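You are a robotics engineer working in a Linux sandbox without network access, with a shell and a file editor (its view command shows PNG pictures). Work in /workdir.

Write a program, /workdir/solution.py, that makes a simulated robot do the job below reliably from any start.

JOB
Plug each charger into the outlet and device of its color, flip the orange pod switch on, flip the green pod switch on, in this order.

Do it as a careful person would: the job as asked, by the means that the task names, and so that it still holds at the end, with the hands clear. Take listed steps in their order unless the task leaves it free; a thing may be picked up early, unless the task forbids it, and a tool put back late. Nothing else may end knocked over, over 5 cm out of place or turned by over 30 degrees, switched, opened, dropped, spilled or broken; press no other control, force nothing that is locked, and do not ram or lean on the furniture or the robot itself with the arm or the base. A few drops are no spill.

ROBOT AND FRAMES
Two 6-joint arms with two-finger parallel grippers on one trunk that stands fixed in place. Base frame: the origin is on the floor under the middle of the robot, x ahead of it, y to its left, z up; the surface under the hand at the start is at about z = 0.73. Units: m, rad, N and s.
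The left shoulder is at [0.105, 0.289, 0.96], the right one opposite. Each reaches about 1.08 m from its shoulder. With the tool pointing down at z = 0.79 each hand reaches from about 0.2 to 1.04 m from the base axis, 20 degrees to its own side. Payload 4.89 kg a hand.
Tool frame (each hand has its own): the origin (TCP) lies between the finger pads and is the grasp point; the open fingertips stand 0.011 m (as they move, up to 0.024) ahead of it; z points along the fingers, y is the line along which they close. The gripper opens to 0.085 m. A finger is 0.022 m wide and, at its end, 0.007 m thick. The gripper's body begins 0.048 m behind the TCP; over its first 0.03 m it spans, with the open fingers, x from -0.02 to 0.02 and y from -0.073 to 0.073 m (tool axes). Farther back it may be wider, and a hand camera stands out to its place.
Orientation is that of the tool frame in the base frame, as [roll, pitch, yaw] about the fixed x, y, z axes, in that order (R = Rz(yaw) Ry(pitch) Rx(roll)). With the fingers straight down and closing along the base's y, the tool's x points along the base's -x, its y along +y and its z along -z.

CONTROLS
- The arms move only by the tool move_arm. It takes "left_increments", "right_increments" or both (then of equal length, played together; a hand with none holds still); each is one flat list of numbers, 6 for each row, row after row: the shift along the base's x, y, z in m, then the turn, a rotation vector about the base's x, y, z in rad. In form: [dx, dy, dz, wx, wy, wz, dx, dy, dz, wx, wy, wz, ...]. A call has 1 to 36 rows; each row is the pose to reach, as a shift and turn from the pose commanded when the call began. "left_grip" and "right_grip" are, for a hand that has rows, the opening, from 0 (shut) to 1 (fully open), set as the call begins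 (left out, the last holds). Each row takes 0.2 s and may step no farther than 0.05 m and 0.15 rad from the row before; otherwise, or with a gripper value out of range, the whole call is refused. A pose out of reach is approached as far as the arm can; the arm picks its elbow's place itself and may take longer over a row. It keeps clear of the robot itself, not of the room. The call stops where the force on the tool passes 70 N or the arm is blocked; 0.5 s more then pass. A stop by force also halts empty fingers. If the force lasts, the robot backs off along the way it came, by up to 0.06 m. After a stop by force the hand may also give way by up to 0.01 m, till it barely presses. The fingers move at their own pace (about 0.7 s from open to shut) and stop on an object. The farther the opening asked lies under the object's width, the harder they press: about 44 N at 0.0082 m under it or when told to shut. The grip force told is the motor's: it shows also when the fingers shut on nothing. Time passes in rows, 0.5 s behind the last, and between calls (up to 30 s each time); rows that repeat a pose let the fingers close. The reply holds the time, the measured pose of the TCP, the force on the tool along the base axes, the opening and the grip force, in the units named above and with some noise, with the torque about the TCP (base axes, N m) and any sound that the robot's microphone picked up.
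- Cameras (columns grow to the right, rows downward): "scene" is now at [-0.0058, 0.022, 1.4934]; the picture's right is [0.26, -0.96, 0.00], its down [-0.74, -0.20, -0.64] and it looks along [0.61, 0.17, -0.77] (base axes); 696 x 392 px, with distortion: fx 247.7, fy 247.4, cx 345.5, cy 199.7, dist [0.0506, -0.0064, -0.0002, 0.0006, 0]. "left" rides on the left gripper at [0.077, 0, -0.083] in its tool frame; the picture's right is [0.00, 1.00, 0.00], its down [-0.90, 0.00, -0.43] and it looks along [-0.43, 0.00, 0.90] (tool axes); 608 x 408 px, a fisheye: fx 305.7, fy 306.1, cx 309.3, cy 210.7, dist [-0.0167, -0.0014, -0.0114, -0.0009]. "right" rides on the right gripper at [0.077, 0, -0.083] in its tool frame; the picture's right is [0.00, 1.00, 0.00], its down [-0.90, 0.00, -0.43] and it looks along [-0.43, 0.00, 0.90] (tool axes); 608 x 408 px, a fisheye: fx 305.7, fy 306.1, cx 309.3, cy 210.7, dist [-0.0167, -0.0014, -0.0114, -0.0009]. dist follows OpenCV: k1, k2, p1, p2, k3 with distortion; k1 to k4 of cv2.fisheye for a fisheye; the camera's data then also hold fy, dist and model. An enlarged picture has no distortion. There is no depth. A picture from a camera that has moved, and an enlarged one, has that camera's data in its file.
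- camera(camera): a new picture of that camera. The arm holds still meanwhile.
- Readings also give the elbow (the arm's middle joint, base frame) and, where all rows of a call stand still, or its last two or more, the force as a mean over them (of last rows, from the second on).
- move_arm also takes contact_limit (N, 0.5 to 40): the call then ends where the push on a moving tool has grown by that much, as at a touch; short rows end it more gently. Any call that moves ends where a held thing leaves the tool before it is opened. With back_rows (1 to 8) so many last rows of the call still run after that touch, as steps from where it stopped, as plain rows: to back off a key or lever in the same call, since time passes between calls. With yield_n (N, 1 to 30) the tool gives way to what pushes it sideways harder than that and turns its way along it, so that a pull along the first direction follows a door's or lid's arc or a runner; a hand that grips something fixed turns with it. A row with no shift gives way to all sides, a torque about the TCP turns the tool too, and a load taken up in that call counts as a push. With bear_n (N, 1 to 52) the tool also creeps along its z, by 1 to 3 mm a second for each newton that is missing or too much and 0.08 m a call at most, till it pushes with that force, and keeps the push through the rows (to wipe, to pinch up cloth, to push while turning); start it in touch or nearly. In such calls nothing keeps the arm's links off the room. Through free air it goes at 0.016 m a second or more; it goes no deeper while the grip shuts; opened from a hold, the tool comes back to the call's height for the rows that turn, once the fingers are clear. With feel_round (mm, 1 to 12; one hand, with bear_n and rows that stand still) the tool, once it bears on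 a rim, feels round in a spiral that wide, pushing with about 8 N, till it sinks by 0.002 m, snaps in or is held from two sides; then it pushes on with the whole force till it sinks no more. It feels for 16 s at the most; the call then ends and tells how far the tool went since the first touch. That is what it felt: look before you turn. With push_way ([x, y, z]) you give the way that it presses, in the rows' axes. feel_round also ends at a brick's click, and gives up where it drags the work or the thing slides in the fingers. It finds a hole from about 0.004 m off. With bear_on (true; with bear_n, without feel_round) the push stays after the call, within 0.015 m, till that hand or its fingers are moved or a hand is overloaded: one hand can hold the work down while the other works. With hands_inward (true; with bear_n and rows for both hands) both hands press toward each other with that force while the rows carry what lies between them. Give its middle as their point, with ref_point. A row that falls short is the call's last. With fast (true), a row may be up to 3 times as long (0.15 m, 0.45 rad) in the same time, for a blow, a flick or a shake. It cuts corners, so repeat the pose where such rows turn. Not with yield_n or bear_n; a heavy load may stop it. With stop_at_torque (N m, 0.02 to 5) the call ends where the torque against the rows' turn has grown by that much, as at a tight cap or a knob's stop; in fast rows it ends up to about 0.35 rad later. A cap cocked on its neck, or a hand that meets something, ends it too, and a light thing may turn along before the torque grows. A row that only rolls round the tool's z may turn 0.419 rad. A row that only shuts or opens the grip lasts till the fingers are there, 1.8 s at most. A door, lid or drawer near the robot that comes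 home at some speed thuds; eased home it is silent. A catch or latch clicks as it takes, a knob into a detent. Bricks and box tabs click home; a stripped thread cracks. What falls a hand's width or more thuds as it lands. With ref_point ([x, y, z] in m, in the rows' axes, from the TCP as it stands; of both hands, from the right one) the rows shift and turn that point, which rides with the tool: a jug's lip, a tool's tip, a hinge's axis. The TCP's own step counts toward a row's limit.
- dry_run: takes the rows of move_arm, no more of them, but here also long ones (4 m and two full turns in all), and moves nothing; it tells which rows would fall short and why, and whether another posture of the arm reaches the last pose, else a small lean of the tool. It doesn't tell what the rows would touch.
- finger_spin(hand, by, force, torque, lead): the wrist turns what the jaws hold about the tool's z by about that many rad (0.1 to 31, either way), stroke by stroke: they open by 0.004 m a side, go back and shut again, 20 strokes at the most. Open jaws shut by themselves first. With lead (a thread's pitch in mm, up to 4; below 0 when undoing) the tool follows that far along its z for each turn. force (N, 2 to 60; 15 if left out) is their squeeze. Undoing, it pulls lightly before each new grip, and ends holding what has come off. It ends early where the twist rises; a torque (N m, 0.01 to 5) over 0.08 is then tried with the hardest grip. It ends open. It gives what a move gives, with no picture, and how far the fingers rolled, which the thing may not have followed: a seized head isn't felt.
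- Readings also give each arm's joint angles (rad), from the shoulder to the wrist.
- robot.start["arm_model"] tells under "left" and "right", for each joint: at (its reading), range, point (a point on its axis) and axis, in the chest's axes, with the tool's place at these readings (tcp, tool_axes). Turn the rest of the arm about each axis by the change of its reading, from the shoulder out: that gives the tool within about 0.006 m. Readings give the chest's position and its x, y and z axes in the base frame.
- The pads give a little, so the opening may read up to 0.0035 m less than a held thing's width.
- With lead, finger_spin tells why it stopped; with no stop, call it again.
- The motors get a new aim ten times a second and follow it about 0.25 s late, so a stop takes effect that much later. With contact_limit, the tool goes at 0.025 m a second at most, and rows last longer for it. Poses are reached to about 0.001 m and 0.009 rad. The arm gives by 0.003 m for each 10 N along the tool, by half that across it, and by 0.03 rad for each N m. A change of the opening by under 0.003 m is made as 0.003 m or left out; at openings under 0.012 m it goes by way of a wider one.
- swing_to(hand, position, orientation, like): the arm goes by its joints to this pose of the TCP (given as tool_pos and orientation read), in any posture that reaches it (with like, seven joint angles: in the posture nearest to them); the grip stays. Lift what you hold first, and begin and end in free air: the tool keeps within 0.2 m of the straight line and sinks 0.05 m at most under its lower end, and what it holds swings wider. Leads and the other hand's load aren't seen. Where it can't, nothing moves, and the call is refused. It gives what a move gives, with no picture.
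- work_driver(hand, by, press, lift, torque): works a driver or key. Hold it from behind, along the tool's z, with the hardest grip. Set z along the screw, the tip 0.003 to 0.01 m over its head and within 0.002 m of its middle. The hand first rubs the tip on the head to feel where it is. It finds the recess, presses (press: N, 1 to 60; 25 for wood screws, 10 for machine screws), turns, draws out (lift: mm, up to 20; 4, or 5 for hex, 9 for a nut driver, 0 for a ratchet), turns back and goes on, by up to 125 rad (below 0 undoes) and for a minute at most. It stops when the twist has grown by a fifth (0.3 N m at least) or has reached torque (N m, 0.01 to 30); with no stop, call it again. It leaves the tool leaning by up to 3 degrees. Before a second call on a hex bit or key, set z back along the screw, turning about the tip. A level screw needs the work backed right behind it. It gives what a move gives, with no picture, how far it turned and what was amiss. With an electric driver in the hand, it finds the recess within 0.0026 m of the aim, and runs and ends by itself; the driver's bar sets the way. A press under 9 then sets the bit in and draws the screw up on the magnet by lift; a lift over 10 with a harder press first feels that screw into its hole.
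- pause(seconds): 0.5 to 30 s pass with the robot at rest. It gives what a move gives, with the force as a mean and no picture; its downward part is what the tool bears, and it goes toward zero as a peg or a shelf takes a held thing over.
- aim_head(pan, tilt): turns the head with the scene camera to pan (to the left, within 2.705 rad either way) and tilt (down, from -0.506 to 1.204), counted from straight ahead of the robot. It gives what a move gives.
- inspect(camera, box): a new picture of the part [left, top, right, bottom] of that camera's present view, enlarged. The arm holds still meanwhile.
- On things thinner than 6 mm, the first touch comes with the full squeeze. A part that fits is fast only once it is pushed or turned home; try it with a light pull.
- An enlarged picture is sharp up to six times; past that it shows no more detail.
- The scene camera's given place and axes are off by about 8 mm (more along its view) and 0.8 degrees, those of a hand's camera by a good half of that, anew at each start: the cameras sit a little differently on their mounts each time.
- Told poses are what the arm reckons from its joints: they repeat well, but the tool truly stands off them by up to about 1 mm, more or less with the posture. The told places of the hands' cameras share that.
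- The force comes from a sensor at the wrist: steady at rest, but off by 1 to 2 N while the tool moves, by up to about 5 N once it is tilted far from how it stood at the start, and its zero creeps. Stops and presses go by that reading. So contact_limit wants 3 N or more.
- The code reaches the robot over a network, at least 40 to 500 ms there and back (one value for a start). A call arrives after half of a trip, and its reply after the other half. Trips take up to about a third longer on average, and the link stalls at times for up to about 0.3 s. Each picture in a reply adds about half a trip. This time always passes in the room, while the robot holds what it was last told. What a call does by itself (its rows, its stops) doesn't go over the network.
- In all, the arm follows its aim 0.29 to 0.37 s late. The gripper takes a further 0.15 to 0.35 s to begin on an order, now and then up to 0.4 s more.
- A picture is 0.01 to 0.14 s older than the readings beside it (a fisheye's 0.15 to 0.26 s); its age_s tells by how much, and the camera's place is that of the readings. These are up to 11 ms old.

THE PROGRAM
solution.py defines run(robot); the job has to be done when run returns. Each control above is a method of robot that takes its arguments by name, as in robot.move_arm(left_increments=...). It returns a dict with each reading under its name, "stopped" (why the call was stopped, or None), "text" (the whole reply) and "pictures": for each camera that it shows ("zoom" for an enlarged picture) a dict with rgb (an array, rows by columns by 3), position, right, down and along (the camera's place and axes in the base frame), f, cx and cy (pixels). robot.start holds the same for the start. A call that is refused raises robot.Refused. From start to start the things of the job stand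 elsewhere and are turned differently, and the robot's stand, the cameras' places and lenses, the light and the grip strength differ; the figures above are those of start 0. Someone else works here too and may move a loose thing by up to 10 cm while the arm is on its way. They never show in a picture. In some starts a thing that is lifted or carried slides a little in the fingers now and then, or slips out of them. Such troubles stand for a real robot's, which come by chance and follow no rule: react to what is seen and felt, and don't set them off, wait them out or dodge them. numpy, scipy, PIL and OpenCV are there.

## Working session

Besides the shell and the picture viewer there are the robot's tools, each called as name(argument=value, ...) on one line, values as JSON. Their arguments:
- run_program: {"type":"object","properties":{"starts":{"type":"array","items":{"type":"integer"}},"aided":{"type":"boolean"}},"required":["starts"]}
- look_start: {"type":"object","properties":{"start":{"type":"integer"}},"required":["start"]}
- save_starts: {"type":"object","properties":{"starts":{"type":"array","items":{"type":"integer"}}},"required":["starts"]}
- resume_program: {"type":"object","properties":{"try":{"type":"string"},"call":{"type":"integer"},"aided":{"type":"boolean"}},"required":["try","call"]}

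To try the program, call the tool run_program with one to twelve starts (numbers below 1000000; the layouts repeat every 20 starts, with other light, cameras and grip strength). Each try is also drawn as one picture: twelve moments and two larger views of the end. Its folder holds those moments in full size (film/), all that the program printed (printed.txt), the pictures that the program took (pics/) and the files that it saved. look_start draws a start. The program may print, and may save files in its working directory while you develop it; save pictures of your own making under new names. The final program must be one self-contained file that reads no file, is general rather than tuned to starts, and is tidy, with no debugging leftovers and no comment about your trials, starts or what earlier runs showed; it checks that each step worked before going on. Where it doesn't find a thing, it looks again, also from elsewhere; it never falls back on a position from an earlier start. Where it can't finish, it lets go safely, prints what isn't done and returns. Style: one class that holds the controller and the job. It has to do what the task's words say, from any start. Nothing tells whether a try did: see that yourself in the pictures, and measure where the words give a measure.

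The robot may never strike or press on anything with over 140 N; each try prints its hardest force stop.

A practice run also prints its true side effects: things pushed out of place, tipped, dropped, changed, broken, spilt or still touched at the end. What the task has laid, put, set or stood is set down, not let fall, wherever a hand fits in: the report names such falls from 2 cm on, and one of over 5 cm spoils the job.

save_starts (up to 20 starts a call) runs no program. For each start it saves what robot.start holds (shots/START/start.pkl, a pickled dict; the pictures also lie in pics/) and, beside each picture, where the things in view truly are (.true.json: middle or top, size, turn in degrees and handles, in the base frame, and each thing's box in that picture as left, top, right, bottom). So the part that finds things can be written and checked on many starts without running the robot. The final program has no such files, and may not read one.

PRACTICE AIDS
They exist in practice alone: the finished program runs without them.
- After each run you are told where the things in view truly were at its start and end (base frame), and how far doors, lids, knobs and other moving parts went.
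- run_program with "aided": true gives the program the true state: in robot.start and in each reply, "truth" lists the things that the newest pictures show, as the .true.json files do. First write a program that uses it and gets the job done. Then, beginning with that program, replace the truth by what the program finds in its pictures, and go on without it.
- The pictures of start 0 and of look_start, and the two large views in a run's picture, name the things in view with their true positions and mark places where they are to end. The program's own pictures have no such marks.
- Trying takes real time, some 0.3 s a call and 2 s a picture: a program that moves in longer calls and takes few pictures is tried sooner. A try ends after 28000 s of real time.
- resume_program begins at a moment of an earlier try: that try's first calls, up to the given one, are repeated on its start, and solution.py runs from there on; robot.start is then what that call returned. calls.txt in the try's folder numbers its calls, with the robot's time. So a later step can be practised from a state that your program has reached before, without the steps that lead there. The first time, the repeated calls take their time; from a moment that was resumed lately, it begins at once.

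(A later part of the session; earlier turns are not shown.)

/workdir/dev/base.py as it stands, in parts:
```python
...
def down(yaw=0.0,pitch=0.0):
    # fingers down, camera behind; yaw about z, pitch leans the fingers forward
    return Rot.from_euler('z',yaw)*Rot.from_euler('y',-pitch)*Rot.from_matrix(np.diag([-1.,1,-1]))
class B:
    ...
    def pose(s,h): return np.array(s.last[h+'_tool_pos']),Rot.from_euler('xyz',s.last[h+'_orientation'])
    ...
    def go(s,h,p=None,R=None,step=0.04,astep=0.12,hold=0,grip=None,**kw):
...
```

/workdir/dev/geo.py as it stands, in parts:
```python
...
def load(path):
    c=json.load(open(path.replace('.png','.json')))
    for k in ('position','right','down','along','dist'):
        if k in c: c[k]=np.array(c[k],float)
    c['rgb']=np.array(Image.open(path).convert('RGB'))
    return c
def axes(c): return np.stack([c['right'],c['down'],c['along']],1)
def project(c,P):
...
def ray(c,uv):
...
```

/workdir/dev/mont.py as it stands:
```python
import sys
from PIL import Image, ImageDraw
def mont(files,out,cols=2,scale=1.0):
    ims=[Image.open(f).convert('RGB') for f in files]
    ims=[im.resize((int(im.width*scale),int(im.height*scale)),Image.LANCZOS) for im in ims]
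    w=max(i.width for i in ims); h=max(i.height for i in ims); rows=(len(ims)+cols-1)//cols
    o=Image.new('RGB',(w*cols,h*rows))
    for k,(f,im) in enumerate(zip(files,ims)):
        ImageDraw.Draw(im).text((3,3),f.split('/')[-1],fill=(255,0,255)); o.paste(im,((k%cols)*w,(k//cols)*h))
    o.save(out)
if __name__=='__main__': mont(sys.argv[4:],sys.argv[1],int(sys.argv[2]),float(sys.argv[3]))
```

View /workdir/v/a.png

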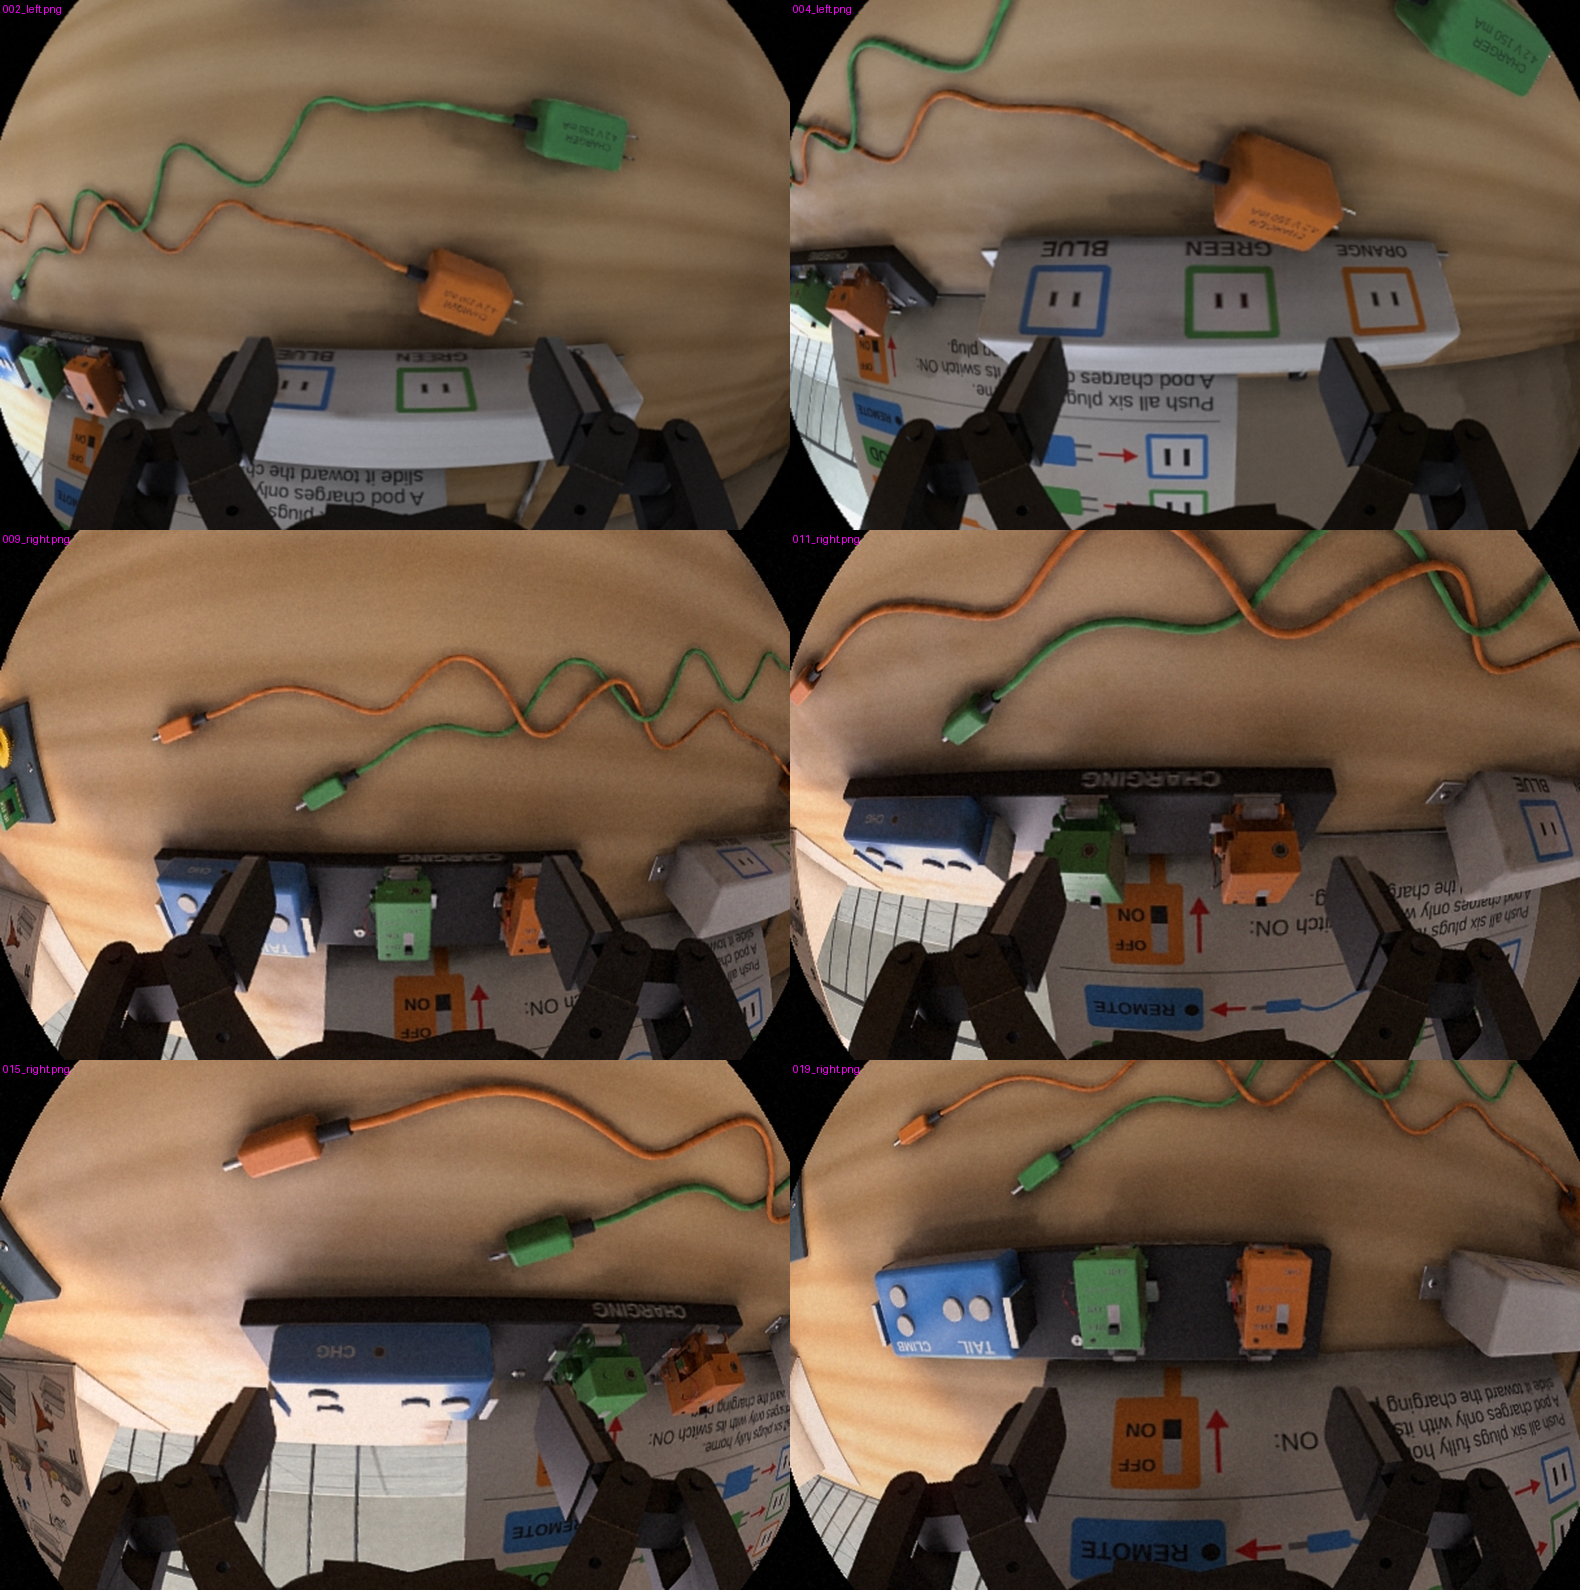

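View /workdir/v/b.png

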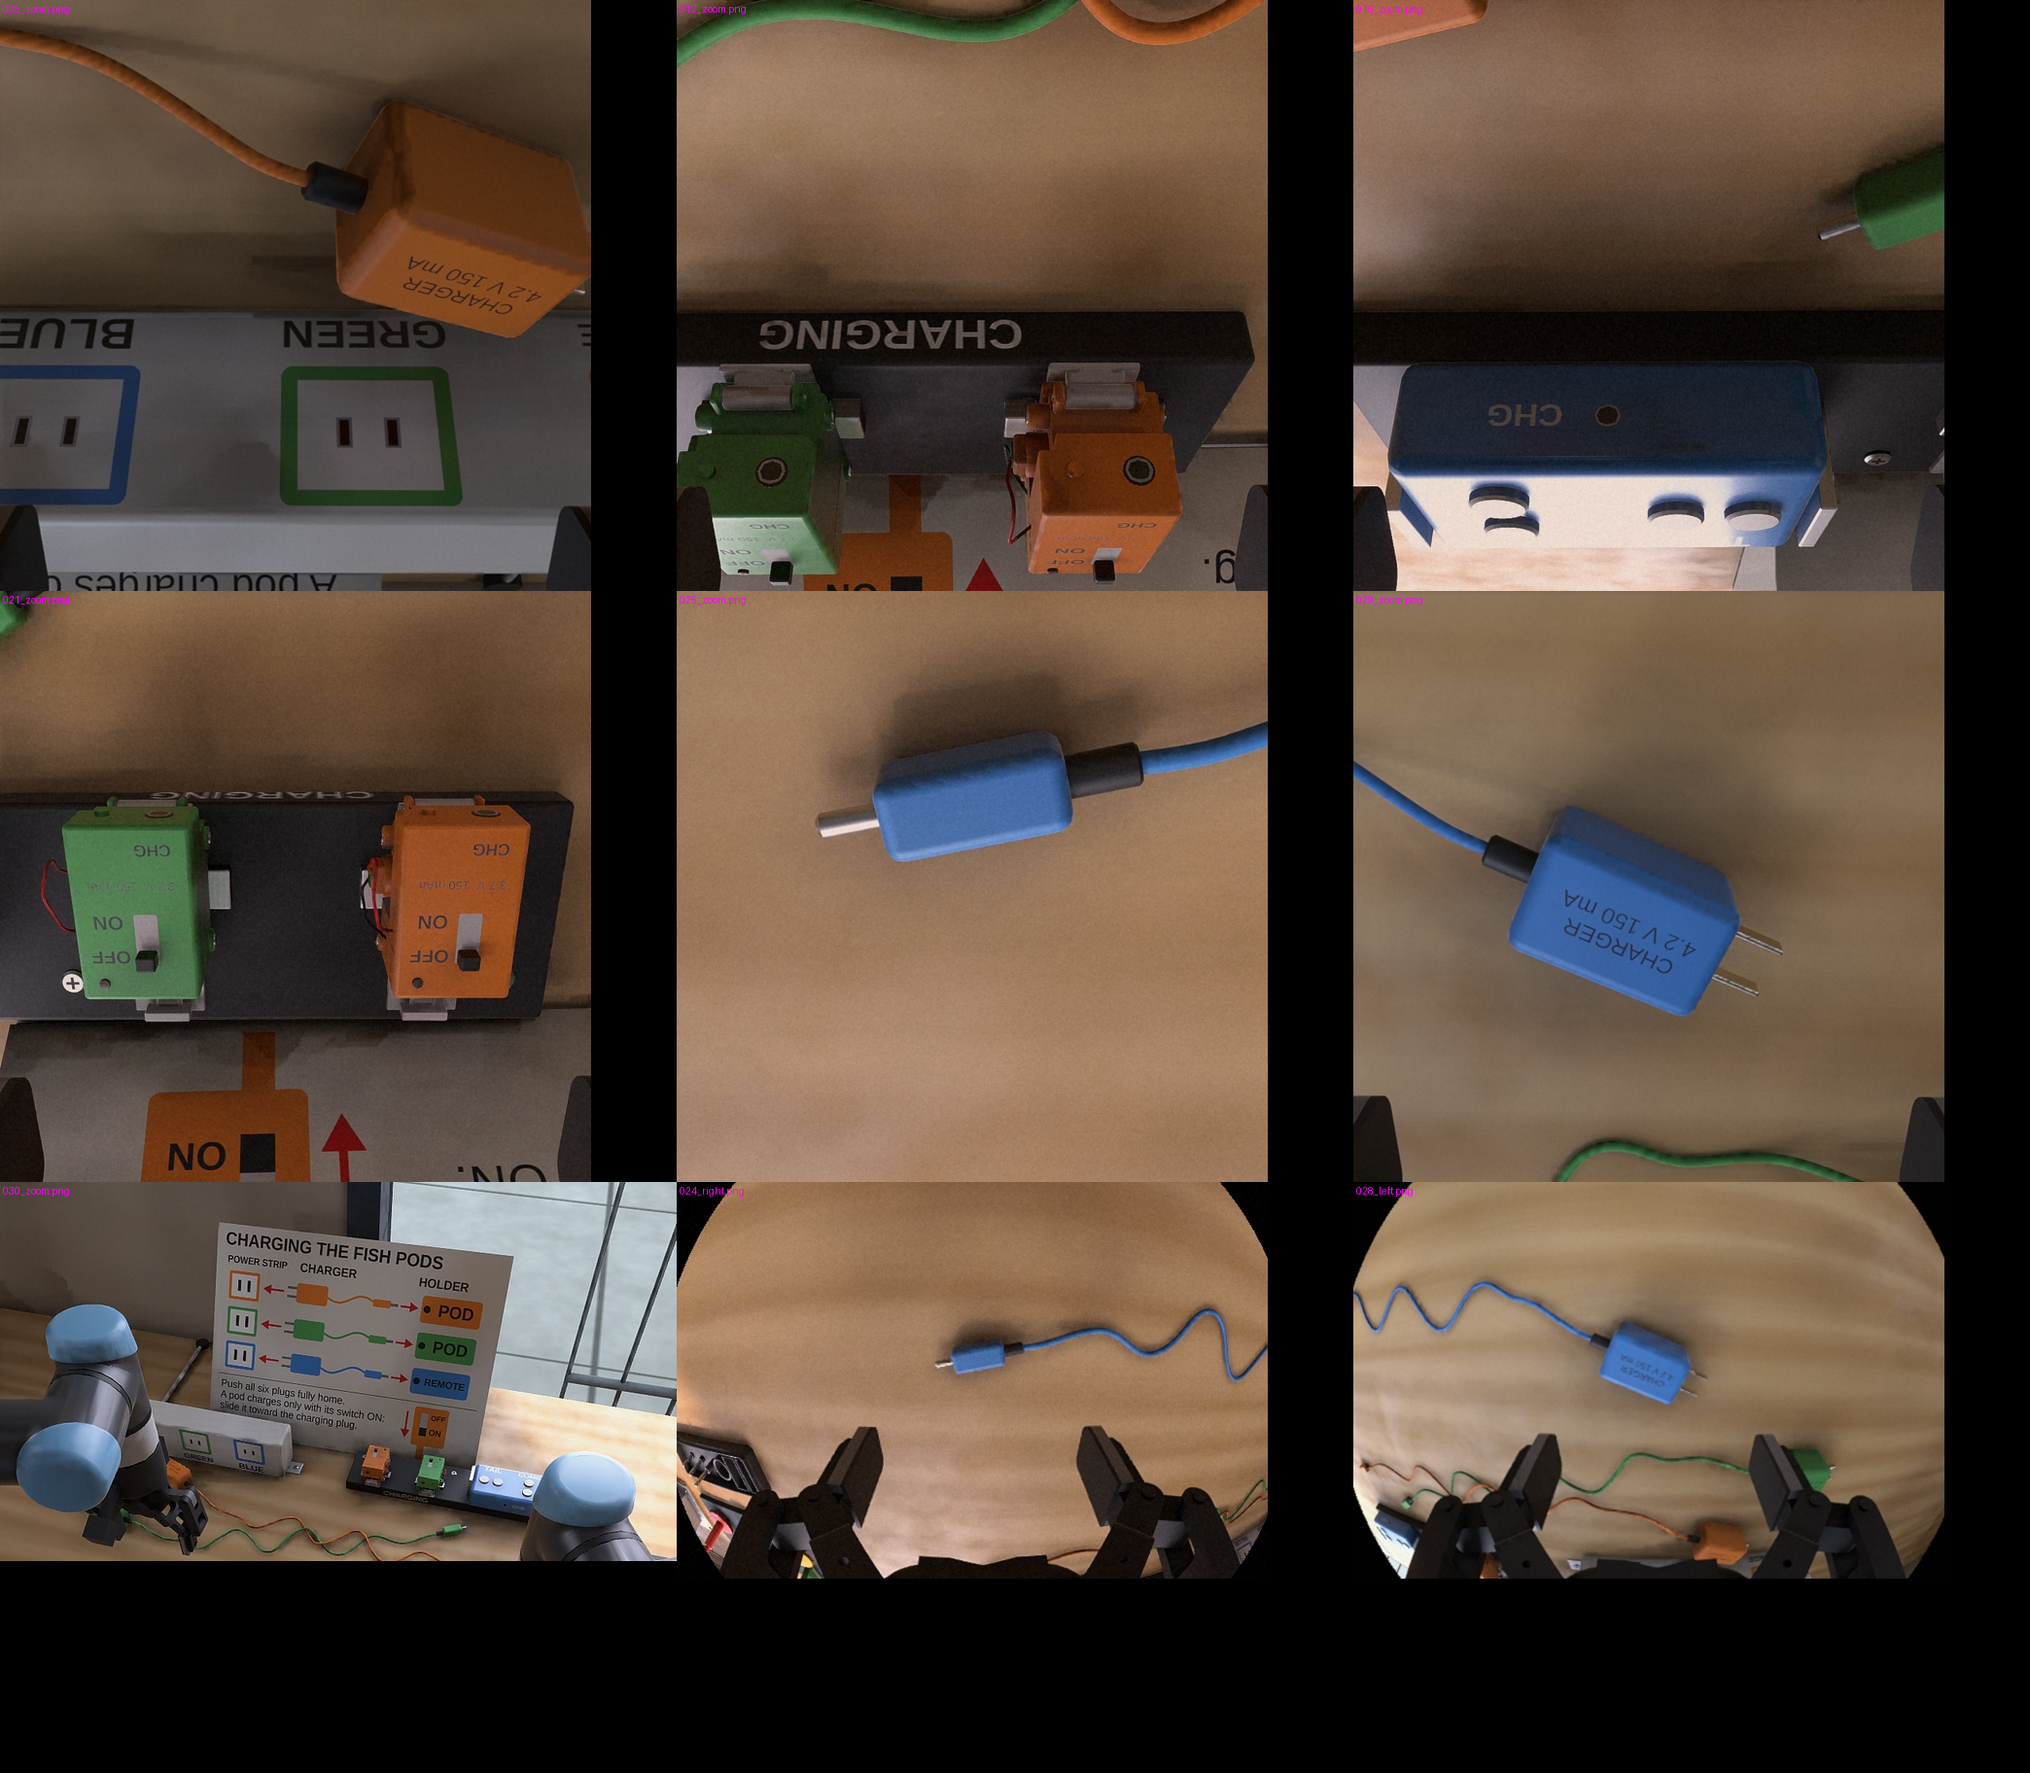

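```bash
cd /workdir; cat >> dev/base.py <<'E'
    def camR(s,R): # camera axes in base for tool rotation R
        return R.as_matrix()@np.array([[0,-0.902,-0.4317],[1,0,0],[0,-0.4317,0.902]])
    def view(s,h,T,dist,yaw=0,pitch=0,roll=0,up=0.0):
        R=Rot.from_euler('z',yaw)*Rot.from_euler('x',roll)*down(0,pitch)
        C=s.camR(R); d=C[:,2]*np.cos(up)+C[:,1]*np.sin(up)
        c=np.array(T)-dist*d
        s.go(h,c-R.apply([0.077,0,-0.083]),R,hold=2)
    def zoom(s,h,P,half):
        p,R=s.pose(h); c=p+R.apply([0.077,0,-0.083]); q=(np.array(P)-c)@s.camR(R)
        r=np.hypot(q[0],q[1]); th=np.arctan2(r,q[2]); u=309+305.7*th*q[0]/r; v=210+305.7*th*q[1]/r
        return s.r.inspect(camera=h,box=[int(max(0,u-half)),int(max(0,v-half)),int(min(607,u+half)),int(min(407,v+half))])
E
cat dev/base.py > solution.py; cat >> solution.py <<'E'
def run(robot):
    b=B(robot)
    T=[0.725,0.44,0.77]
    for d,yaw,pitch,roll in [(0.24,0,0.2,0),(0.24,0.5,0.3,0),(0.24,-0.5,0.3,0),(0.2,0,0.6,0),(0.22,0.4,0.7,0),(0.22,-0.4,0.7,0),(0.26,0,0.2,0.4),(0.26,0,0.2,-0.4),(0.26,-1.0,0.1,0),(0.26,0.9,0.1,0),(0.3,0,0,0),(0.2,0,0.1,0)]:
        b.view('left',T,d,yaw,pitch,roll); b.zoom('left',T,150)
    b.go('left',[0.55,0.50,0.95],down(0,0))
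    T=[0.735,0.10,0.77]
    for d,yaw,pitch,roll in [(0.24,0,0.2,0),(0.24,0.5,0.3,0),(0.24,-0.5,0.3,0),(0.2,0,0.6,0),(0.22,0.4,0.7,0),(0.22,-0.4,0.7,0),(0.26,0,0.2,0.4),(0.26,0,0.2,-0.4),(0.26,-1.0,0.1,0),(0.26,0.9,0.1,0),(0.3,0,0,0),(0.2,0,0.1,0)]:
        b.view('right',T,d,yaw,pitch,roll); b.zoom('right',T,150)
    for T in ([0.725,0.18,0.775],[0.725,0.10,0.775],[0.725,0.0,0.76]):
        for d,yaw,pitch,up in [(0.16,0,0.6,0.1),(0.17,0,0.0,0.2),(0.17,0.5,0.5,0.1)]:
            b.view('right',T,d,yaw,pitch,0,up); b.zoom('right',T,60)
    # the left gripper seen by the right camera
    b.go('right',[0.5,0.0,0.95],down(0,0))
    b.go('left',[0.55,0.35,0.90],down(np.pi/2,0))
    T=[0.55,0.35,0.93]
    b.view('right',T,0.32,np.pi/2,np.pi/2-0.446,0,0)
    for g in (1.0,0.6,0.45,0.3,0.14,0.0):
        b.go('left',grip=g,hold=6); b.zoom('right',T,100); robot.inspect(camera='left',box=[150,150,470,400])
    b.go('left',R=down(0,0),hold=2); b.zoom('right',T,130)
E
```

```text
(no output)
```

run_program(starts=[0])

```text
start 0: the program ran to its end; ended at 124 s after 90 calls; force stops 0; side effects: none; picture: runs/003_start0/film.png
truly, at the start (base frame, m): orange charger lead middle [0.627, 0.211, 0.734]; orange charger middle [0.668, 0.468, 0.747], turned -22.0 degrees; orange charger plug middle [0.634, -0.037, 0.736], turned -166.0 degrees; green charger lead middle [0.603, 0.278, 0.733]; green charger middle [0.573, 0.525, 0.747], turned -6.0 degrees; green charger plug middle [0.678, 0.054, 0.736], turned -150.0 degrees; blue charger lead middle [0.426, 0.165, 0.733]; blue charger middle [0.476, 0.396, 0.747], turned -24.0 degrees; blue charger plug middle [0.427, -0.06, 0.736], turned -168.0 degrees; yellow gear middle [0.624, -0.242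, 0.752], turned -90.0 degrees; receiver module middle [0.678, -0.25, 0.755], turned -90.0 degrees; white gear middle [0.624, -0.31, 0.752], turned -90.0 degrees; drive housing middle [0.525, -0.32, 0.751], turned -90.0 degrees; battery pack middle [0.678, -0.31, 0.756], turned -90.0 degrees; red shaft gear middle [0.624, -0.378, 0.77], turned -90.0 degrees; drive motor middle [0.678, -0.37, 0.755], turned -90.0 degrees
truly, at the end (base frame, m): orange charger lead middle [0.627, 0.211, 0.734]; orange charger middle [0.668, 0.468, 0.747], turned -22.0 degrees; orange charger plug middle [0.634, -0.037, 0.736], turned -166.0 degrees; green charger lead middle [0.603, 0.278, 0.733]; green charger middle [0.573, 0.525, 0.747], turned -6.0 degrees; green charger plug middle [0.678, 0.054, 0.736], turned -150.0 degrees; blue charger lead middle [0.426, 0.165, 0.733]; blue charger middle [0.476, 0.396, 0.747], turned -24.0 degrees; blue charger plug middle [0.427, -0.06, 0.736], turned -168.0 degrees; orange pod switch middle [0.754, 0.182, 0.789], slid to -0.0 (shut 0.0, open 0.006); charging chart middle [0.892, 0.255, 0.863], turned -88.0 degrees; yellow gear middle [0.624, -0.242, 0.752], turned -90.0 degrees
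truly, parts that move: orange pod switch slides from 0 (shut) to 6 (open) mm: -0 at the start, -0 to -0 on the way, -0 at the end; green pod switch slides from 0 (shut) to 6 (open) mm: -0 at the start, -0 to -0 on the way, -0 at the end
0852 None []
right -> [0.6996 0.18   0.8277] at [0.6987, 0.1798, 0.8278] [-3.138, 0.0, 3.142] F [0.1, -0.6, 0.0] T [0.09, 0.02, 0.01] w 0.0852 None []
right -> [0.6901 0.1609 0.8242] at [0.6894, 0.1608, 0.8246] [-3.142, 0.501, -2.641] F [0.4, -0.8, 0.1] T [0.08, 0.04, 0.05] w 0.0852 None []
right -> [0.6896 0.1    0.8159] at [0.6891, 0.1005, 0.8161] [3.14, 0.602, -3.14] F [-0.2, -0.5, 0.3] T [0.03, -0.02, 0.03] w 0.0852 None []
right -> [0.6996 0.1    0.8277] at [0.6995, 0.1002, 0.8281] [-3.14, 0.005, -3.14] F [0.4, -0.5, -0.2] T [0.07, 0.06, -0.01] w 0.0852 None []
right -> [0.6901 0.0809 0.8242] at [0.6899, 0.081, 0.8246] [3.14, 0.503, -2.642] F [0.3, -0.5, 0.0] T [0.04, 0.02, 0.03] w 0.0852 None []
right -> [0.6896 0.     0.8009] at [0.6895, -0.0001, 0.8009] [3.138, 0.602, -3.14] F [0.0, -0.2, -0.3] T [0.02, -0.01, 0.02] w 0.0852 None []
right -> [0.6996 0.     0.8127] at [0.6995, -0.0001, 0.813] [-3.141, 0.004, -3.14] F [0.0, -1.1, 0.1] T [0.16, 0.0, -0.01] w 0.0852 None []
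right -> [ 0.6901 -0.0191  0.8092] at [0.6898, -0.0191, 0.8099] [-3.141, 0.499, -2.641] F [0.3, -0.6, 0.1] T [0.05, 0.03, 0.04] w 0.0852 None []
right -> [0.5  0.   0.95] at [0.4995, 0.0002, 0.9497] [-3.142, 0.004, -3.14] F [0.7, -0.4, 0.0] T [0.06, 0.09, -0.01] w 0.0852 None []
left -> [0.55 0.35 0.9 ] at [0.5497, 0.3503, 0.8996] [-3.14, 0.002, -1.571] F [-0.4, 0.4, -0.1] T [-0.05, -0.03, 0.01] w 0.0852 None []
right -> [0.55   0.1381 0.9635] at [0.5499, 0.1377, 0.9633] [-3.14, 1.129, -1.572] F [0.1, -1.6, -0.7] T [0.16, 0.0, 0.02] w 0.0852 None []
left -> [0.55 0.35 0.9 ] at [0.5498, 0.3506, 0.8997] [-3.138, 0.002, -1.571] F [-0.6, 0.0, -0.3] T [0.01, -0.08, -0.01] w 0.0852 None []
left -> [0.55 0.35 0.9 ] at [0.5498, 0.3506, 0.8998] [-3.138, 0.002, -1.571] F [-0.6, -0.1, -0.2] T [0.03, -0.08, -0.01] w 0.0512 None []
left -> [0.55 0.35 0.9 ] at [0.5498, 0.3506, 0.8998] [-3.138, 0.002, -1.571] F [-0.8, -0.2, -0.4] T [0.04, -0.1, -0.01] w 0.0384 None []
left -> [0.55 0.35 0.9 ] at [0.5498, 0.3506, 0.8998] [-3.138, 0.002, -1.571] F [-0.7, -0.1, -0.4] T [0.01, -0.09, 0.01] w 0.0252 None []
left -> [0.55 0.35 0.9 ] at [0.5498, 0.3506, 0.8998] [-3.138, 0.002, -1.571] F [-0.7, -0.1, -0.3] T [0.02, -0.1, -0.01] w 0.0124 None []
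left -> [0.55 0.35 0.9 ] at [0.5498, 0.3506, 0.8998] [-3.138, 0.002, -1.571] F [-0.5, -0.1, -0.3] T [0.02, -0.06, 0.0] w 0.0 None []
left -> [0.55 0.35 0.9 ] at [0.5498, 0.3506, 0.8998] [-3.14, 0.002, -3.138] F [0.4, 0.2, -0.1] T [-0.02, 0.07, -0.01] w 0.0 None []
```

```bash
cd /workdir; P=runs/003_start0/pics; ls $P/*zoom.png | wc -l; F=($(ls $P/*zoom.png)); python3 dev/mont.py v/a.png 5 0.6 ${F[@]:33:13};  python3 dev/mont.py v/b.png 3 0.85 ${F[@]:24:9}; cat ${F[0]/png/json}; echo ${F[@]##*/}
```

```text
46
{"position": [0.5804, 0.4403, 0.9612], "right": [0.0019, 1.0, 0.002], "down": [0.799, -0.0028, 0.6014], "along": [0.6014, 0.0005, -0.799], "f": 509.1, "cx": 307.1, "cy": 305.7, "age_s": 0.185}002_zoom.png 004_zoom.png 007_zoom.png 010_zoom.png 012_zoom.png 014_zoom.png 017_zoom.png 020_zoom.png 022_zoom.png 025_zoom.png 027_zoom.png 029_zoom.png 033_zoom.png 036_zoom.png 038_zoom.png 041_zoom.png 043_zoom.png 045_zoom.png 048_zoom.png 051_zoom.png 053_zoom.png 056_zoom.png 058_zoom.png 060_zoom.png 063_zoom.png 065_zoom.png 068_zoom.png 070_zoom.png 072_zoom.png 075_zoom.png 077_zoom.png 079_zoom.png 082_zoom.png 089_zoom.png 090_zoom.png 092_zoom.png 093_zoom.png 096_zoom.png 097_zoom.png 099_zoom.png 100_zoom.png 103_zoom.png 104_zoom.png 106_zoom.png 107_zoom.png 110_zoom.png
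```

View /workdir/v/a.png

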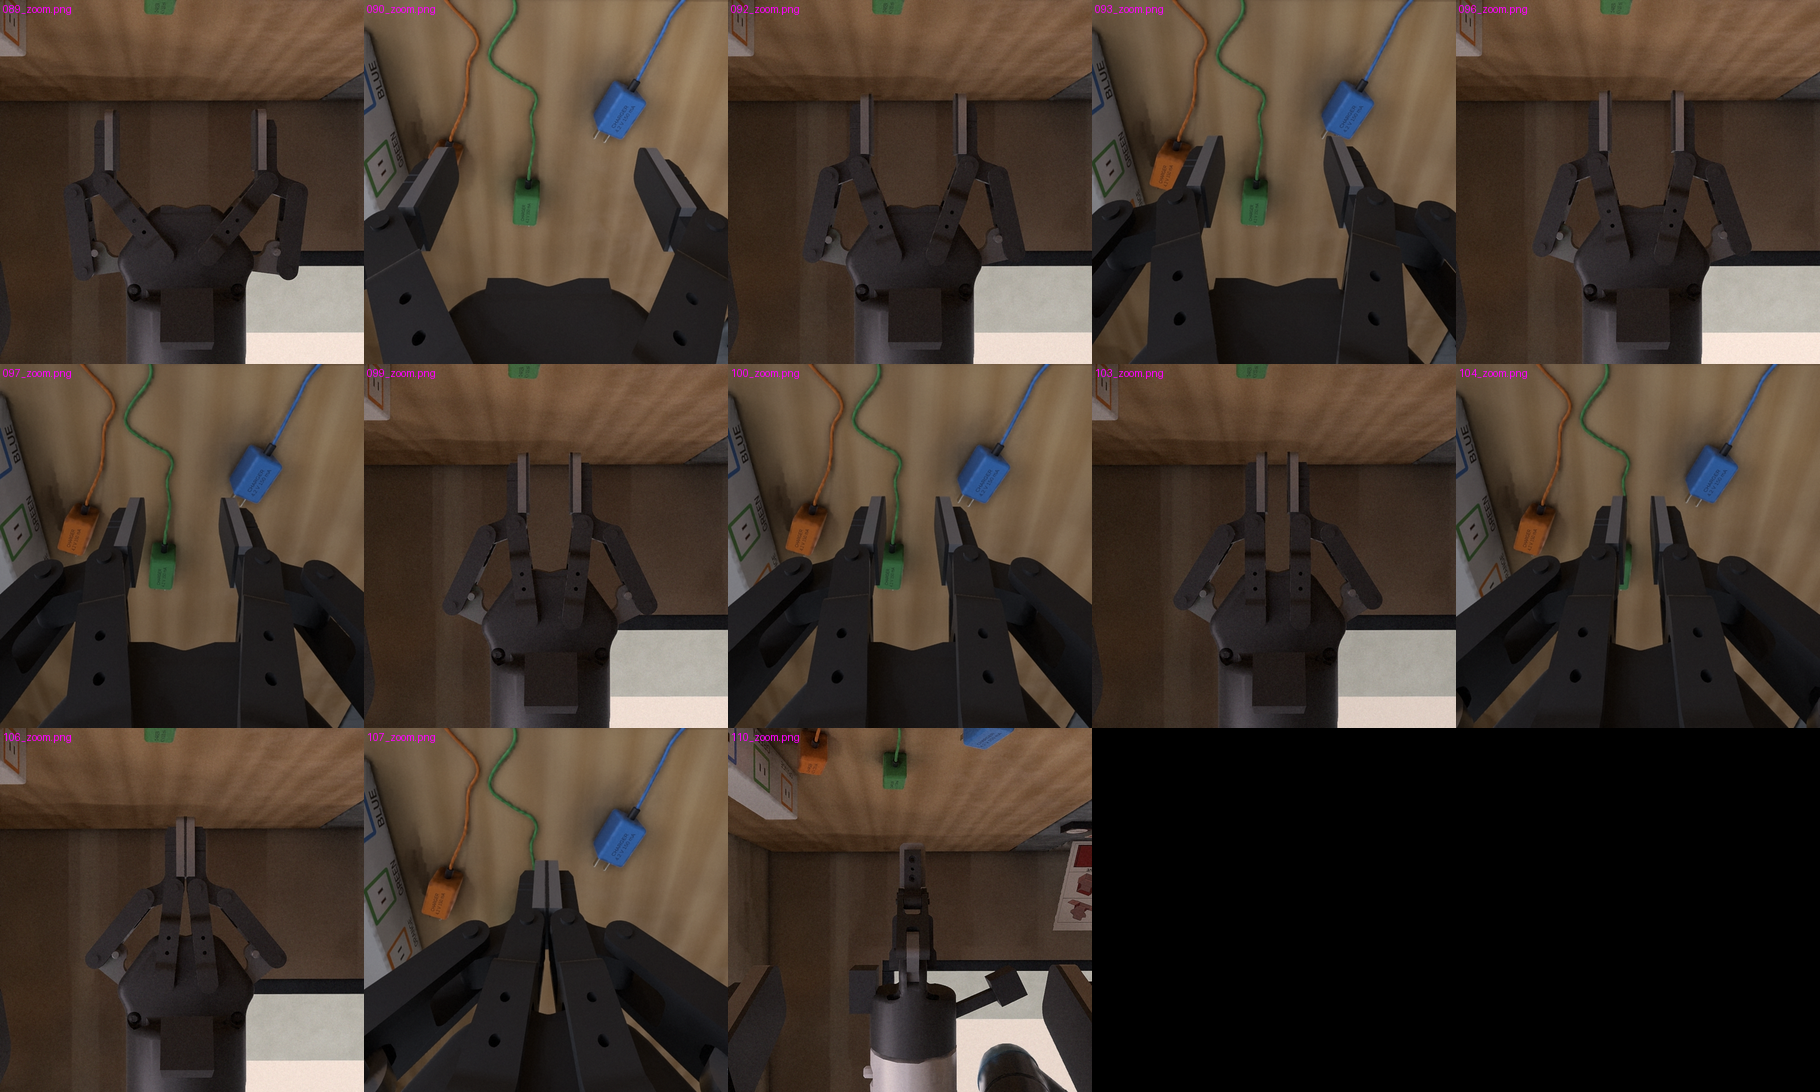

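View /workdir/v/b.png

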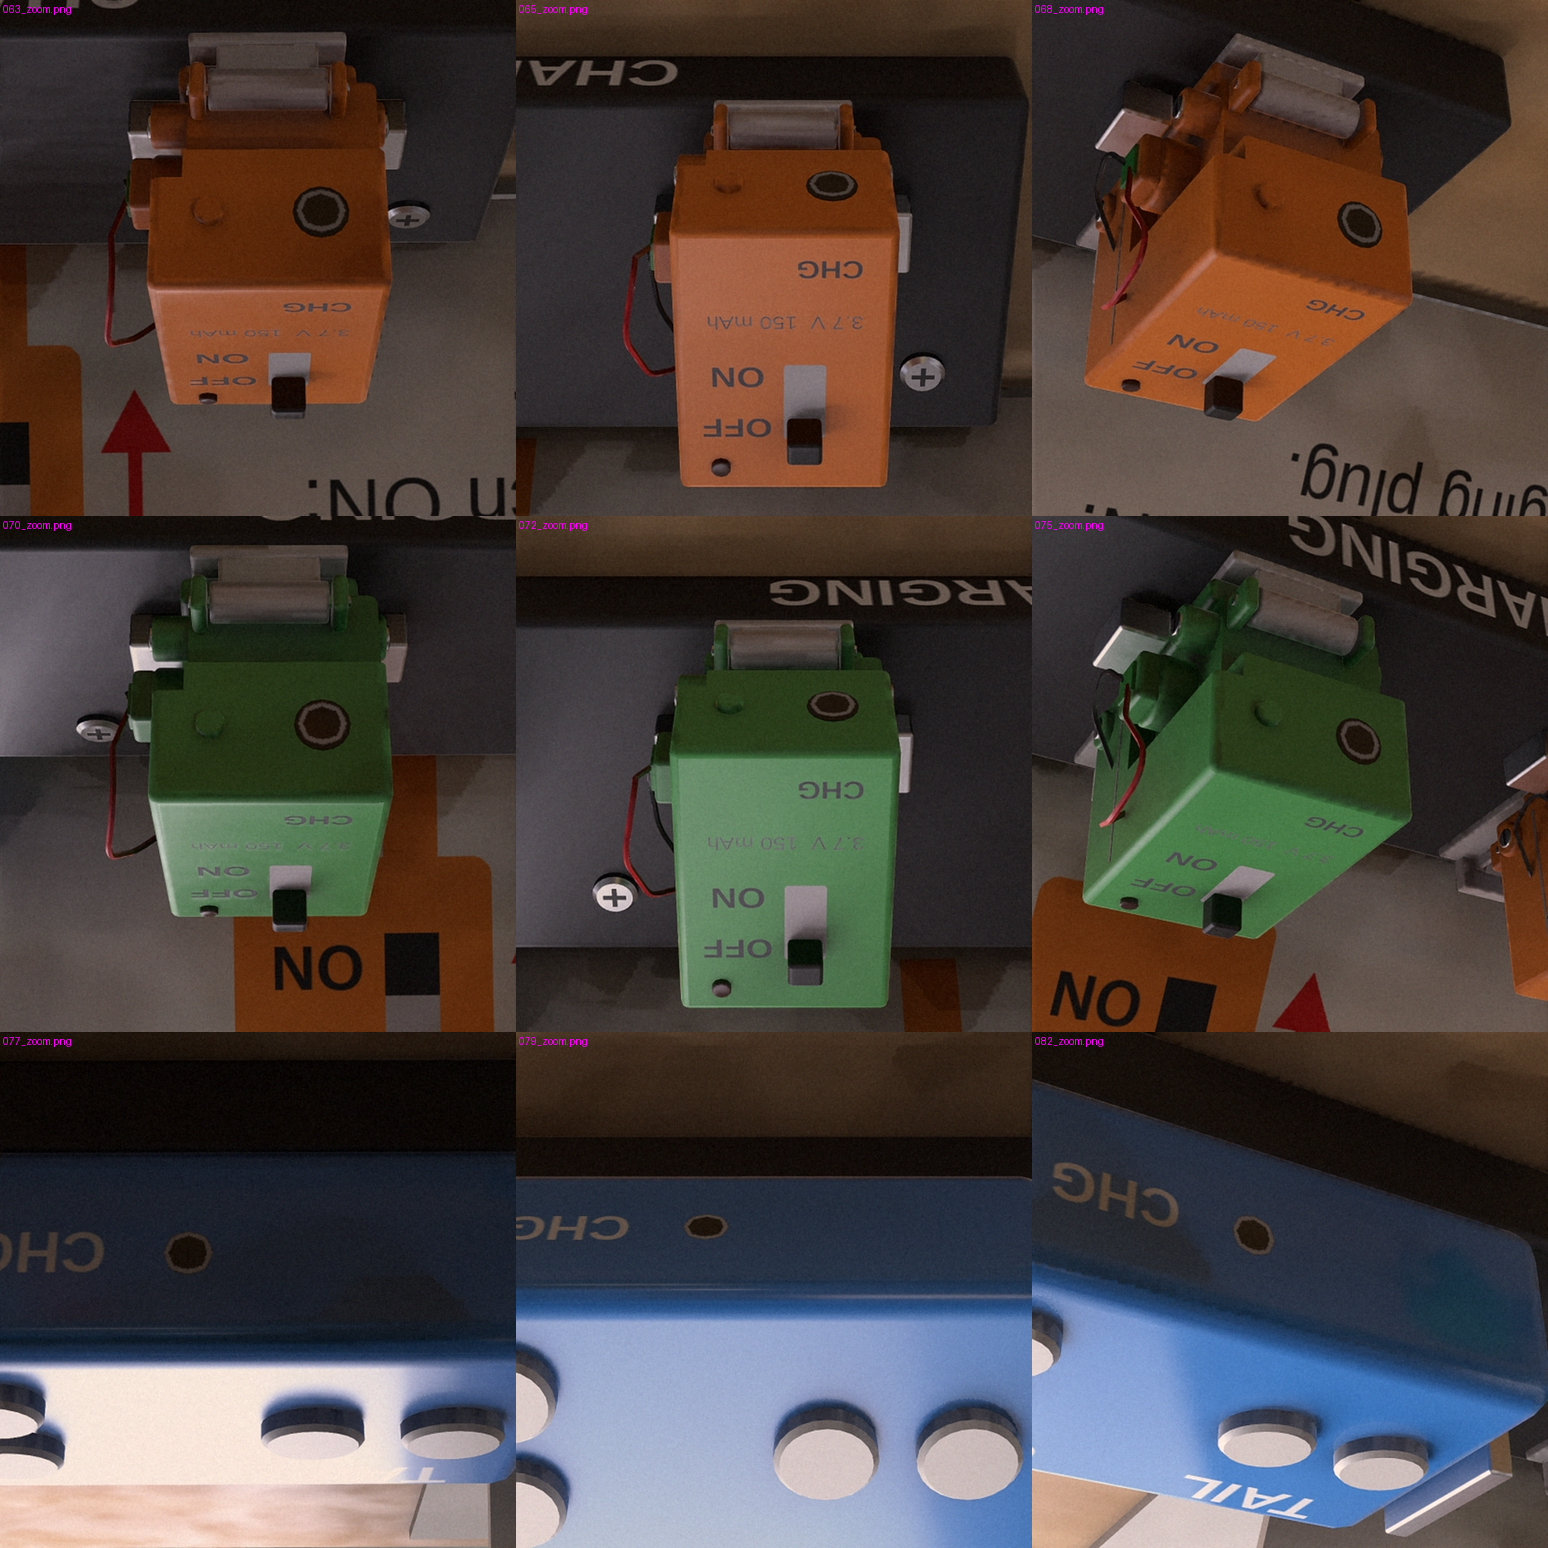

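```bash
cd /workdir/dev; cat > ba.py <<'E'
from geo import *
from scipy.spatial.transform import Rotation as Rot
from scipy.optimize import least_squares
import glob,itertools
def corr(c,x):
    A=axes(c); U,_,Vt=np.linalg.svd(A); A=U@Vt
    d=dict(c); d['position']=c['position']+A@x[:3]; B=A@Rot.from_rotvec(x[3:]).as_matrix()
    d['right'],d['down'],d['along']=B.T; return d
def tri2(c1,u1,c2,u2):
    d1=ray(c1,u1); d2=ray(c2,u2); b=c2['position']-c1['position']; n=np.cross(d1,d2); nn=(n*n).sum(1)
    t1=(np.cross(b,d2)*n).sum(1)/nn; t2=(np.cross(b,d1)*n).sum(1)/nn
    return (c1['position']+d1*t1[:,None]+c2['position']+d2*t2[:,None])/2,(n@b)/np.sqrt(nn),t1,t2
def calib(cs):
    sift=cv2.SIFT_create(contrastThreshold=0.015); F=[]
    for c in cs:
        g=cv2.createCLAHE(2,(4,4)).apply(cv2.cvtColor(c['rgb'],cv2.COLOR_RGB2GRAY))
        k,d=sift.detectAndCompute(g,None); F.append((np.array([p.pt for p in k])-0.25,d))
    M=[]
    for i,j in itertools.combinations(range(len(cs)),2):
        m=cv2.BFMatcher().knnMatch(F[i][1],F[j][1],k=2); m=[a for a,b in m if a.distance<0.7*b.distance]
        if len(m)<5: continue
        u1=F[i][0][[a.queryIdx for a in m]]; u2=F[j][0][[a.trainIdx for a in m]]
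        P,e,t1,t2=tri2(cs[i],u1,cs[j],u2); ok=(abs(e)<0.008)&(t1>0.12)&(t2>0.12)&(P[:,2]>0.72)&(t1<0.6)&(np.linalg.norm(u1-u2,axis=1)>3)
        if ok.sum()>3: M.append((i,j,u1[ok],u2[ok]))
    def res(x):
        cc=[corr(c,x[:6]) for c in cs]
        for c in cc: c['f']=c['f']*(1+x[6]*0)
        return np.concatenate([(lambda r:r[1]/np.hypot(r[2]/cc[i]['f'],r[3]/cc[j]['f']))(tri2(cc[i],u1,cc[j],u2)) for i,j,u1,u2 in M])
    r=least_squares(res,np.zeros(7),loss='cauchy',f_scale=1.0,x_scale=[.001]*3+[.005]*4)
    r=least_squares(res,r.x,loss='cauchy',f_scale=0.4,x_scale=[.001]*3+[.005]*4)
    print(len(r.fun),'med',np.median(abs(r.fun)),'t mm',np.round(r.x[:3]*1e3,2),'r deg',np.round(np.degrees(r.x[3:6]),3))
    return r.x[:6]
if __name__=='__main__':
    fs=sorted(glob.glob('../runs/003_start0/pics/*zoom.png')); cs=[load(f) for f in fs]
    xl=calib(cs[:12]); calib(cs[0:12:2]); calib(cs[1:12:2]); xr=calib(cs[12:33]); calib(cs[12:24:2]); calib(cs[13:24:2])
    np.savez('cal0.npz',l=xl,r=xr)
E
python3 ba.py
```

```text
6643 med 0.1613340906796421 t mm [-0.6  -0.01 -5.74] r deg [-0.066  0.069  0.201]
1581 med 0.12640987542779492 t mm [-0.74 -0.1  -6.59] r deg [-0.046  0.122  0.198]
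1212 med 0.11772199218494914 t mm [ 0.1   0.28 -6.11] r deg [-0.098 -0.098  0.365]
4486 med 0.26525253395219867 t mm [-1.38  4.97 -2.3 ] r deg [0.046 0.101 0.308]
877 med 0.16912081848359004 t mm [-0.08  4.24 -1.51] r deg [-0.043 -0.105  0.347]
820 med 0.20978778469144543 t mm [-1.56  4.55 -0.32] r deg [-0.055  0.216  0.3  ]
```

```bash
cd /workdir/dev; cat > m1.py <<'E'
from ba import *
cal=np.load('cal0.npz'); P='../runs/003_start0/pics/%03d_zoom.png'
R=lambda n:corr(load(P%n),cal['r']); L=lambda n:corr(load(P%n),cal['l'])
def m(pts,ids):
    o=[]
    for k,(x,y) in pts.items():
        col,row=k%3,k//3
        o.append((R(ids[k]),np.array([(x-516*col)/0.85,(y-516*row)/0.85])))
    p,e=tri(o); print(np.round(p,4),e)
if __name__=='__main__':
  ids=[63,65,68,70,72,75,77,79,82]
  print('oport');m({0:(321,212),1:(832,185.5),2:(1359.5,224)},ids)
  print('gport');m({3:(322,724),4:(832.5,705.5),5:(1358.5,741)},ids)
  print('bport');m({6:(188,1253),7:(706,1226),8:(1253.5,1235)},ids)
  print('o slot front-left');m({0:(269,353),1:(784,365),2:(1244,349)},ids)
  print('o slot front-right');m({0:(311,353),1:(826,365),2:(1276,355)},ids)
  print('o top front left');m({0:(149,287),1:(671,236),2:(1213,253)},ids)
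  print('o top front right');m({0:(391,287),1:(898,236),2:(1411,303)},ids)
  print('o top back left');m({0:(170,403),1:(681,486),2:(1086,386)},ids)
  print('knob top back');m({0:(289,418),1:(804,464),2:(1221,418)},ids)
  print('led');m({0:(208,399),1:(721,468),2:(1131,385)},ids)
  print('base top corner');m({1:(1027,100),2:(1510,126)},ids)
  print('base bottom corner');m({1:(1019,58),2:(1502,60)},ids)
  def face(c,x,y0,y1,z0,z1,res):
    ys=np.arange(y1,y0,-res); zs=np.arange(z1,z0,-res); Z,Y=np.meshgrid(zs,ys,indexing='ij')
    uv=project(c,np.stack([np.full_like(Y,x),Y,Z],-1)).astype(np.float32); return cv2.remap(c['rgb'],uv[...,0],uv[...,1],cv2.INTER_CUBIC)
  # strip face depth by photo-consistency
  cs=[L(n) for n in (2,4,7,10,12,14)]
  for x in np.arange(0.715,0.735,0.001):
    f=[cv2.cvtColor(face(c,x,0.33,0.47,0.755,0.795,0.0003),cv2.COLOR_RGB2GRAY).astype(float) for c in cs]
    f=[(a-a.mean())/a.std() for a in f]; print(round(x,4),np.round(np.std(f,0).mean(),3),end='; ')
E
python3 m1.py
```

```text
oport
[0.72   0.186  0.7761] [array([ 1.4, -1.2]), array([-2.2,  0.7]), array([0.8, 0.7])]
gport
[0.72   0.1059 0.776 ] [array([ 0.7, -0.7]), array([-1. ,  0.2]), array([0.2, 0.6])]
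bport
[ 0.719  -0.0105  0.7632] [array([-0.7,  0.2]), array([-0.,  1.]), array([ 1. , -0.9])]
o slot front-left
[0.7417 0.1795 0.7867] [array([1.7, 0.2]), array([-1.4, -0.4]), array([-0.4,  0.1])]
o slot front-right
[0.7424 0.1851 0.7863] [array([ 0.8, -2. ]), array([-2.2,  1. ]), array([1.1, 1.4])]
o top front left
[0.7211 0.1649 0.7857] [array([2. , 0.2]), array([-2. ,  0.3]), array([ 0.3, -0.5])]
o top front right
[0.7212 0.1942 0.7857] [array([ 0.9, -2.1]), array([-1.4, -0.2]), array([0. , 2.2])]
o top back left
[0.7647 0.1646 0.7861] [array([2.1, 0.9]), array([-1.5, -0.5]), array([-0.6, -0.6])]
knob top back
[0.7546 0.1822 0.7916] [array([ 1.2, -0.1]), array([-0.7, -0.8]), array([-0.8,  0.6])]
led
[0.7609 0.1704 0.7865] [array([ 1.3, -1.4]), array([-2. ,  0.2]), array([0.3, 1.3])]
base top corner
[0.7251 0.2188 0.745 ] [array([-0.6,  0.9]), array([ 0.9, -0.6])]
base bottom corner
[0.7261 0.2202 0.7298] [array([-1.9,  2.8]), array([ 3. , -1.7])]
0.715 0.596; 0.716 0.542; 0.717 0.467; 0.718 0.384; 0.719 0.301; 0.72 0.234; 0.721 0.26; 0.722 0.332; 0.723 0.399; 0.724 0.452; 0.725 0.488; 0.726 0.514; 0.727 0.533; 0.728 0.548; 0.729 0.558; 0.73 0.563; 0.731 0.562; 0.732 0.559; 0.733 0.557; 0.734 0.555; 0.735 0.553; 
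```

```bash
cd /workdir/dev; cat > m2.py <<'E'
from m1 import *
def plane(c,o,eu,ev,nu,nv,res):
    U,V=np.meshgrid(np.arange(nu)*res,np.arange(nv)*res); Pt=np.array(o)+U[...,None]*np.array(eu)+V[...,None]*np.array(ev)
    uv=project(c,Pt).astype(np.float32); return cv2.remap(c['rgb'],uv[...,0],uv[...,1],cv2.INTER_CUBIC)
def grid(im,res,step=0.01,gain=1.6):
    im=np.clip(im*gain,0,255).astype(np.uint8); s=step/res
    for k in np.arange(0,im.shape[1],s): cv2.line(im,(int(round(k)),0),(int(round(k)),8),(255,0,0),1)
    for k in np.arange(0,im.shape[0],s): cv2.line(im,(0,int(round(k))),(8,int(round(k))),(255,0,0),1)
    return im
if __name__=='__main__':
  a=grid(plane(L(14),[0.7201,0.60,0.82],[0,-1,0],[0,0,-1],1600,500,0.0002),0.0002)
  b=grid(plane(L(12),[0.7201,0.60,0.82],[0,-1,0],[0,0,-1],1600,500,0.0002),0.0002)
  c=grid(plane(R(41),[0.720,0.24,0.82],[0,-1,0],[0,0,-1],1600,500,0.0002),0.0002)
  Image.fromarray(np.vstack([a,b,c])).save('../v/a.png')
  g=[grid(plane(R(n),[0.63,0.35-0.011,0.99],[-1,0,0],[0,0,-1],640,480,0.00025),0.00025,gain=2.5) for n in (89,92,96,99,103,106)]
  Image.fromarray(np.vstack([np.hstack(g[:3]),np.hstack(g[3:])])).save('../v/b.png')
E
python3 m2.py
```

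```text
(no output)
```

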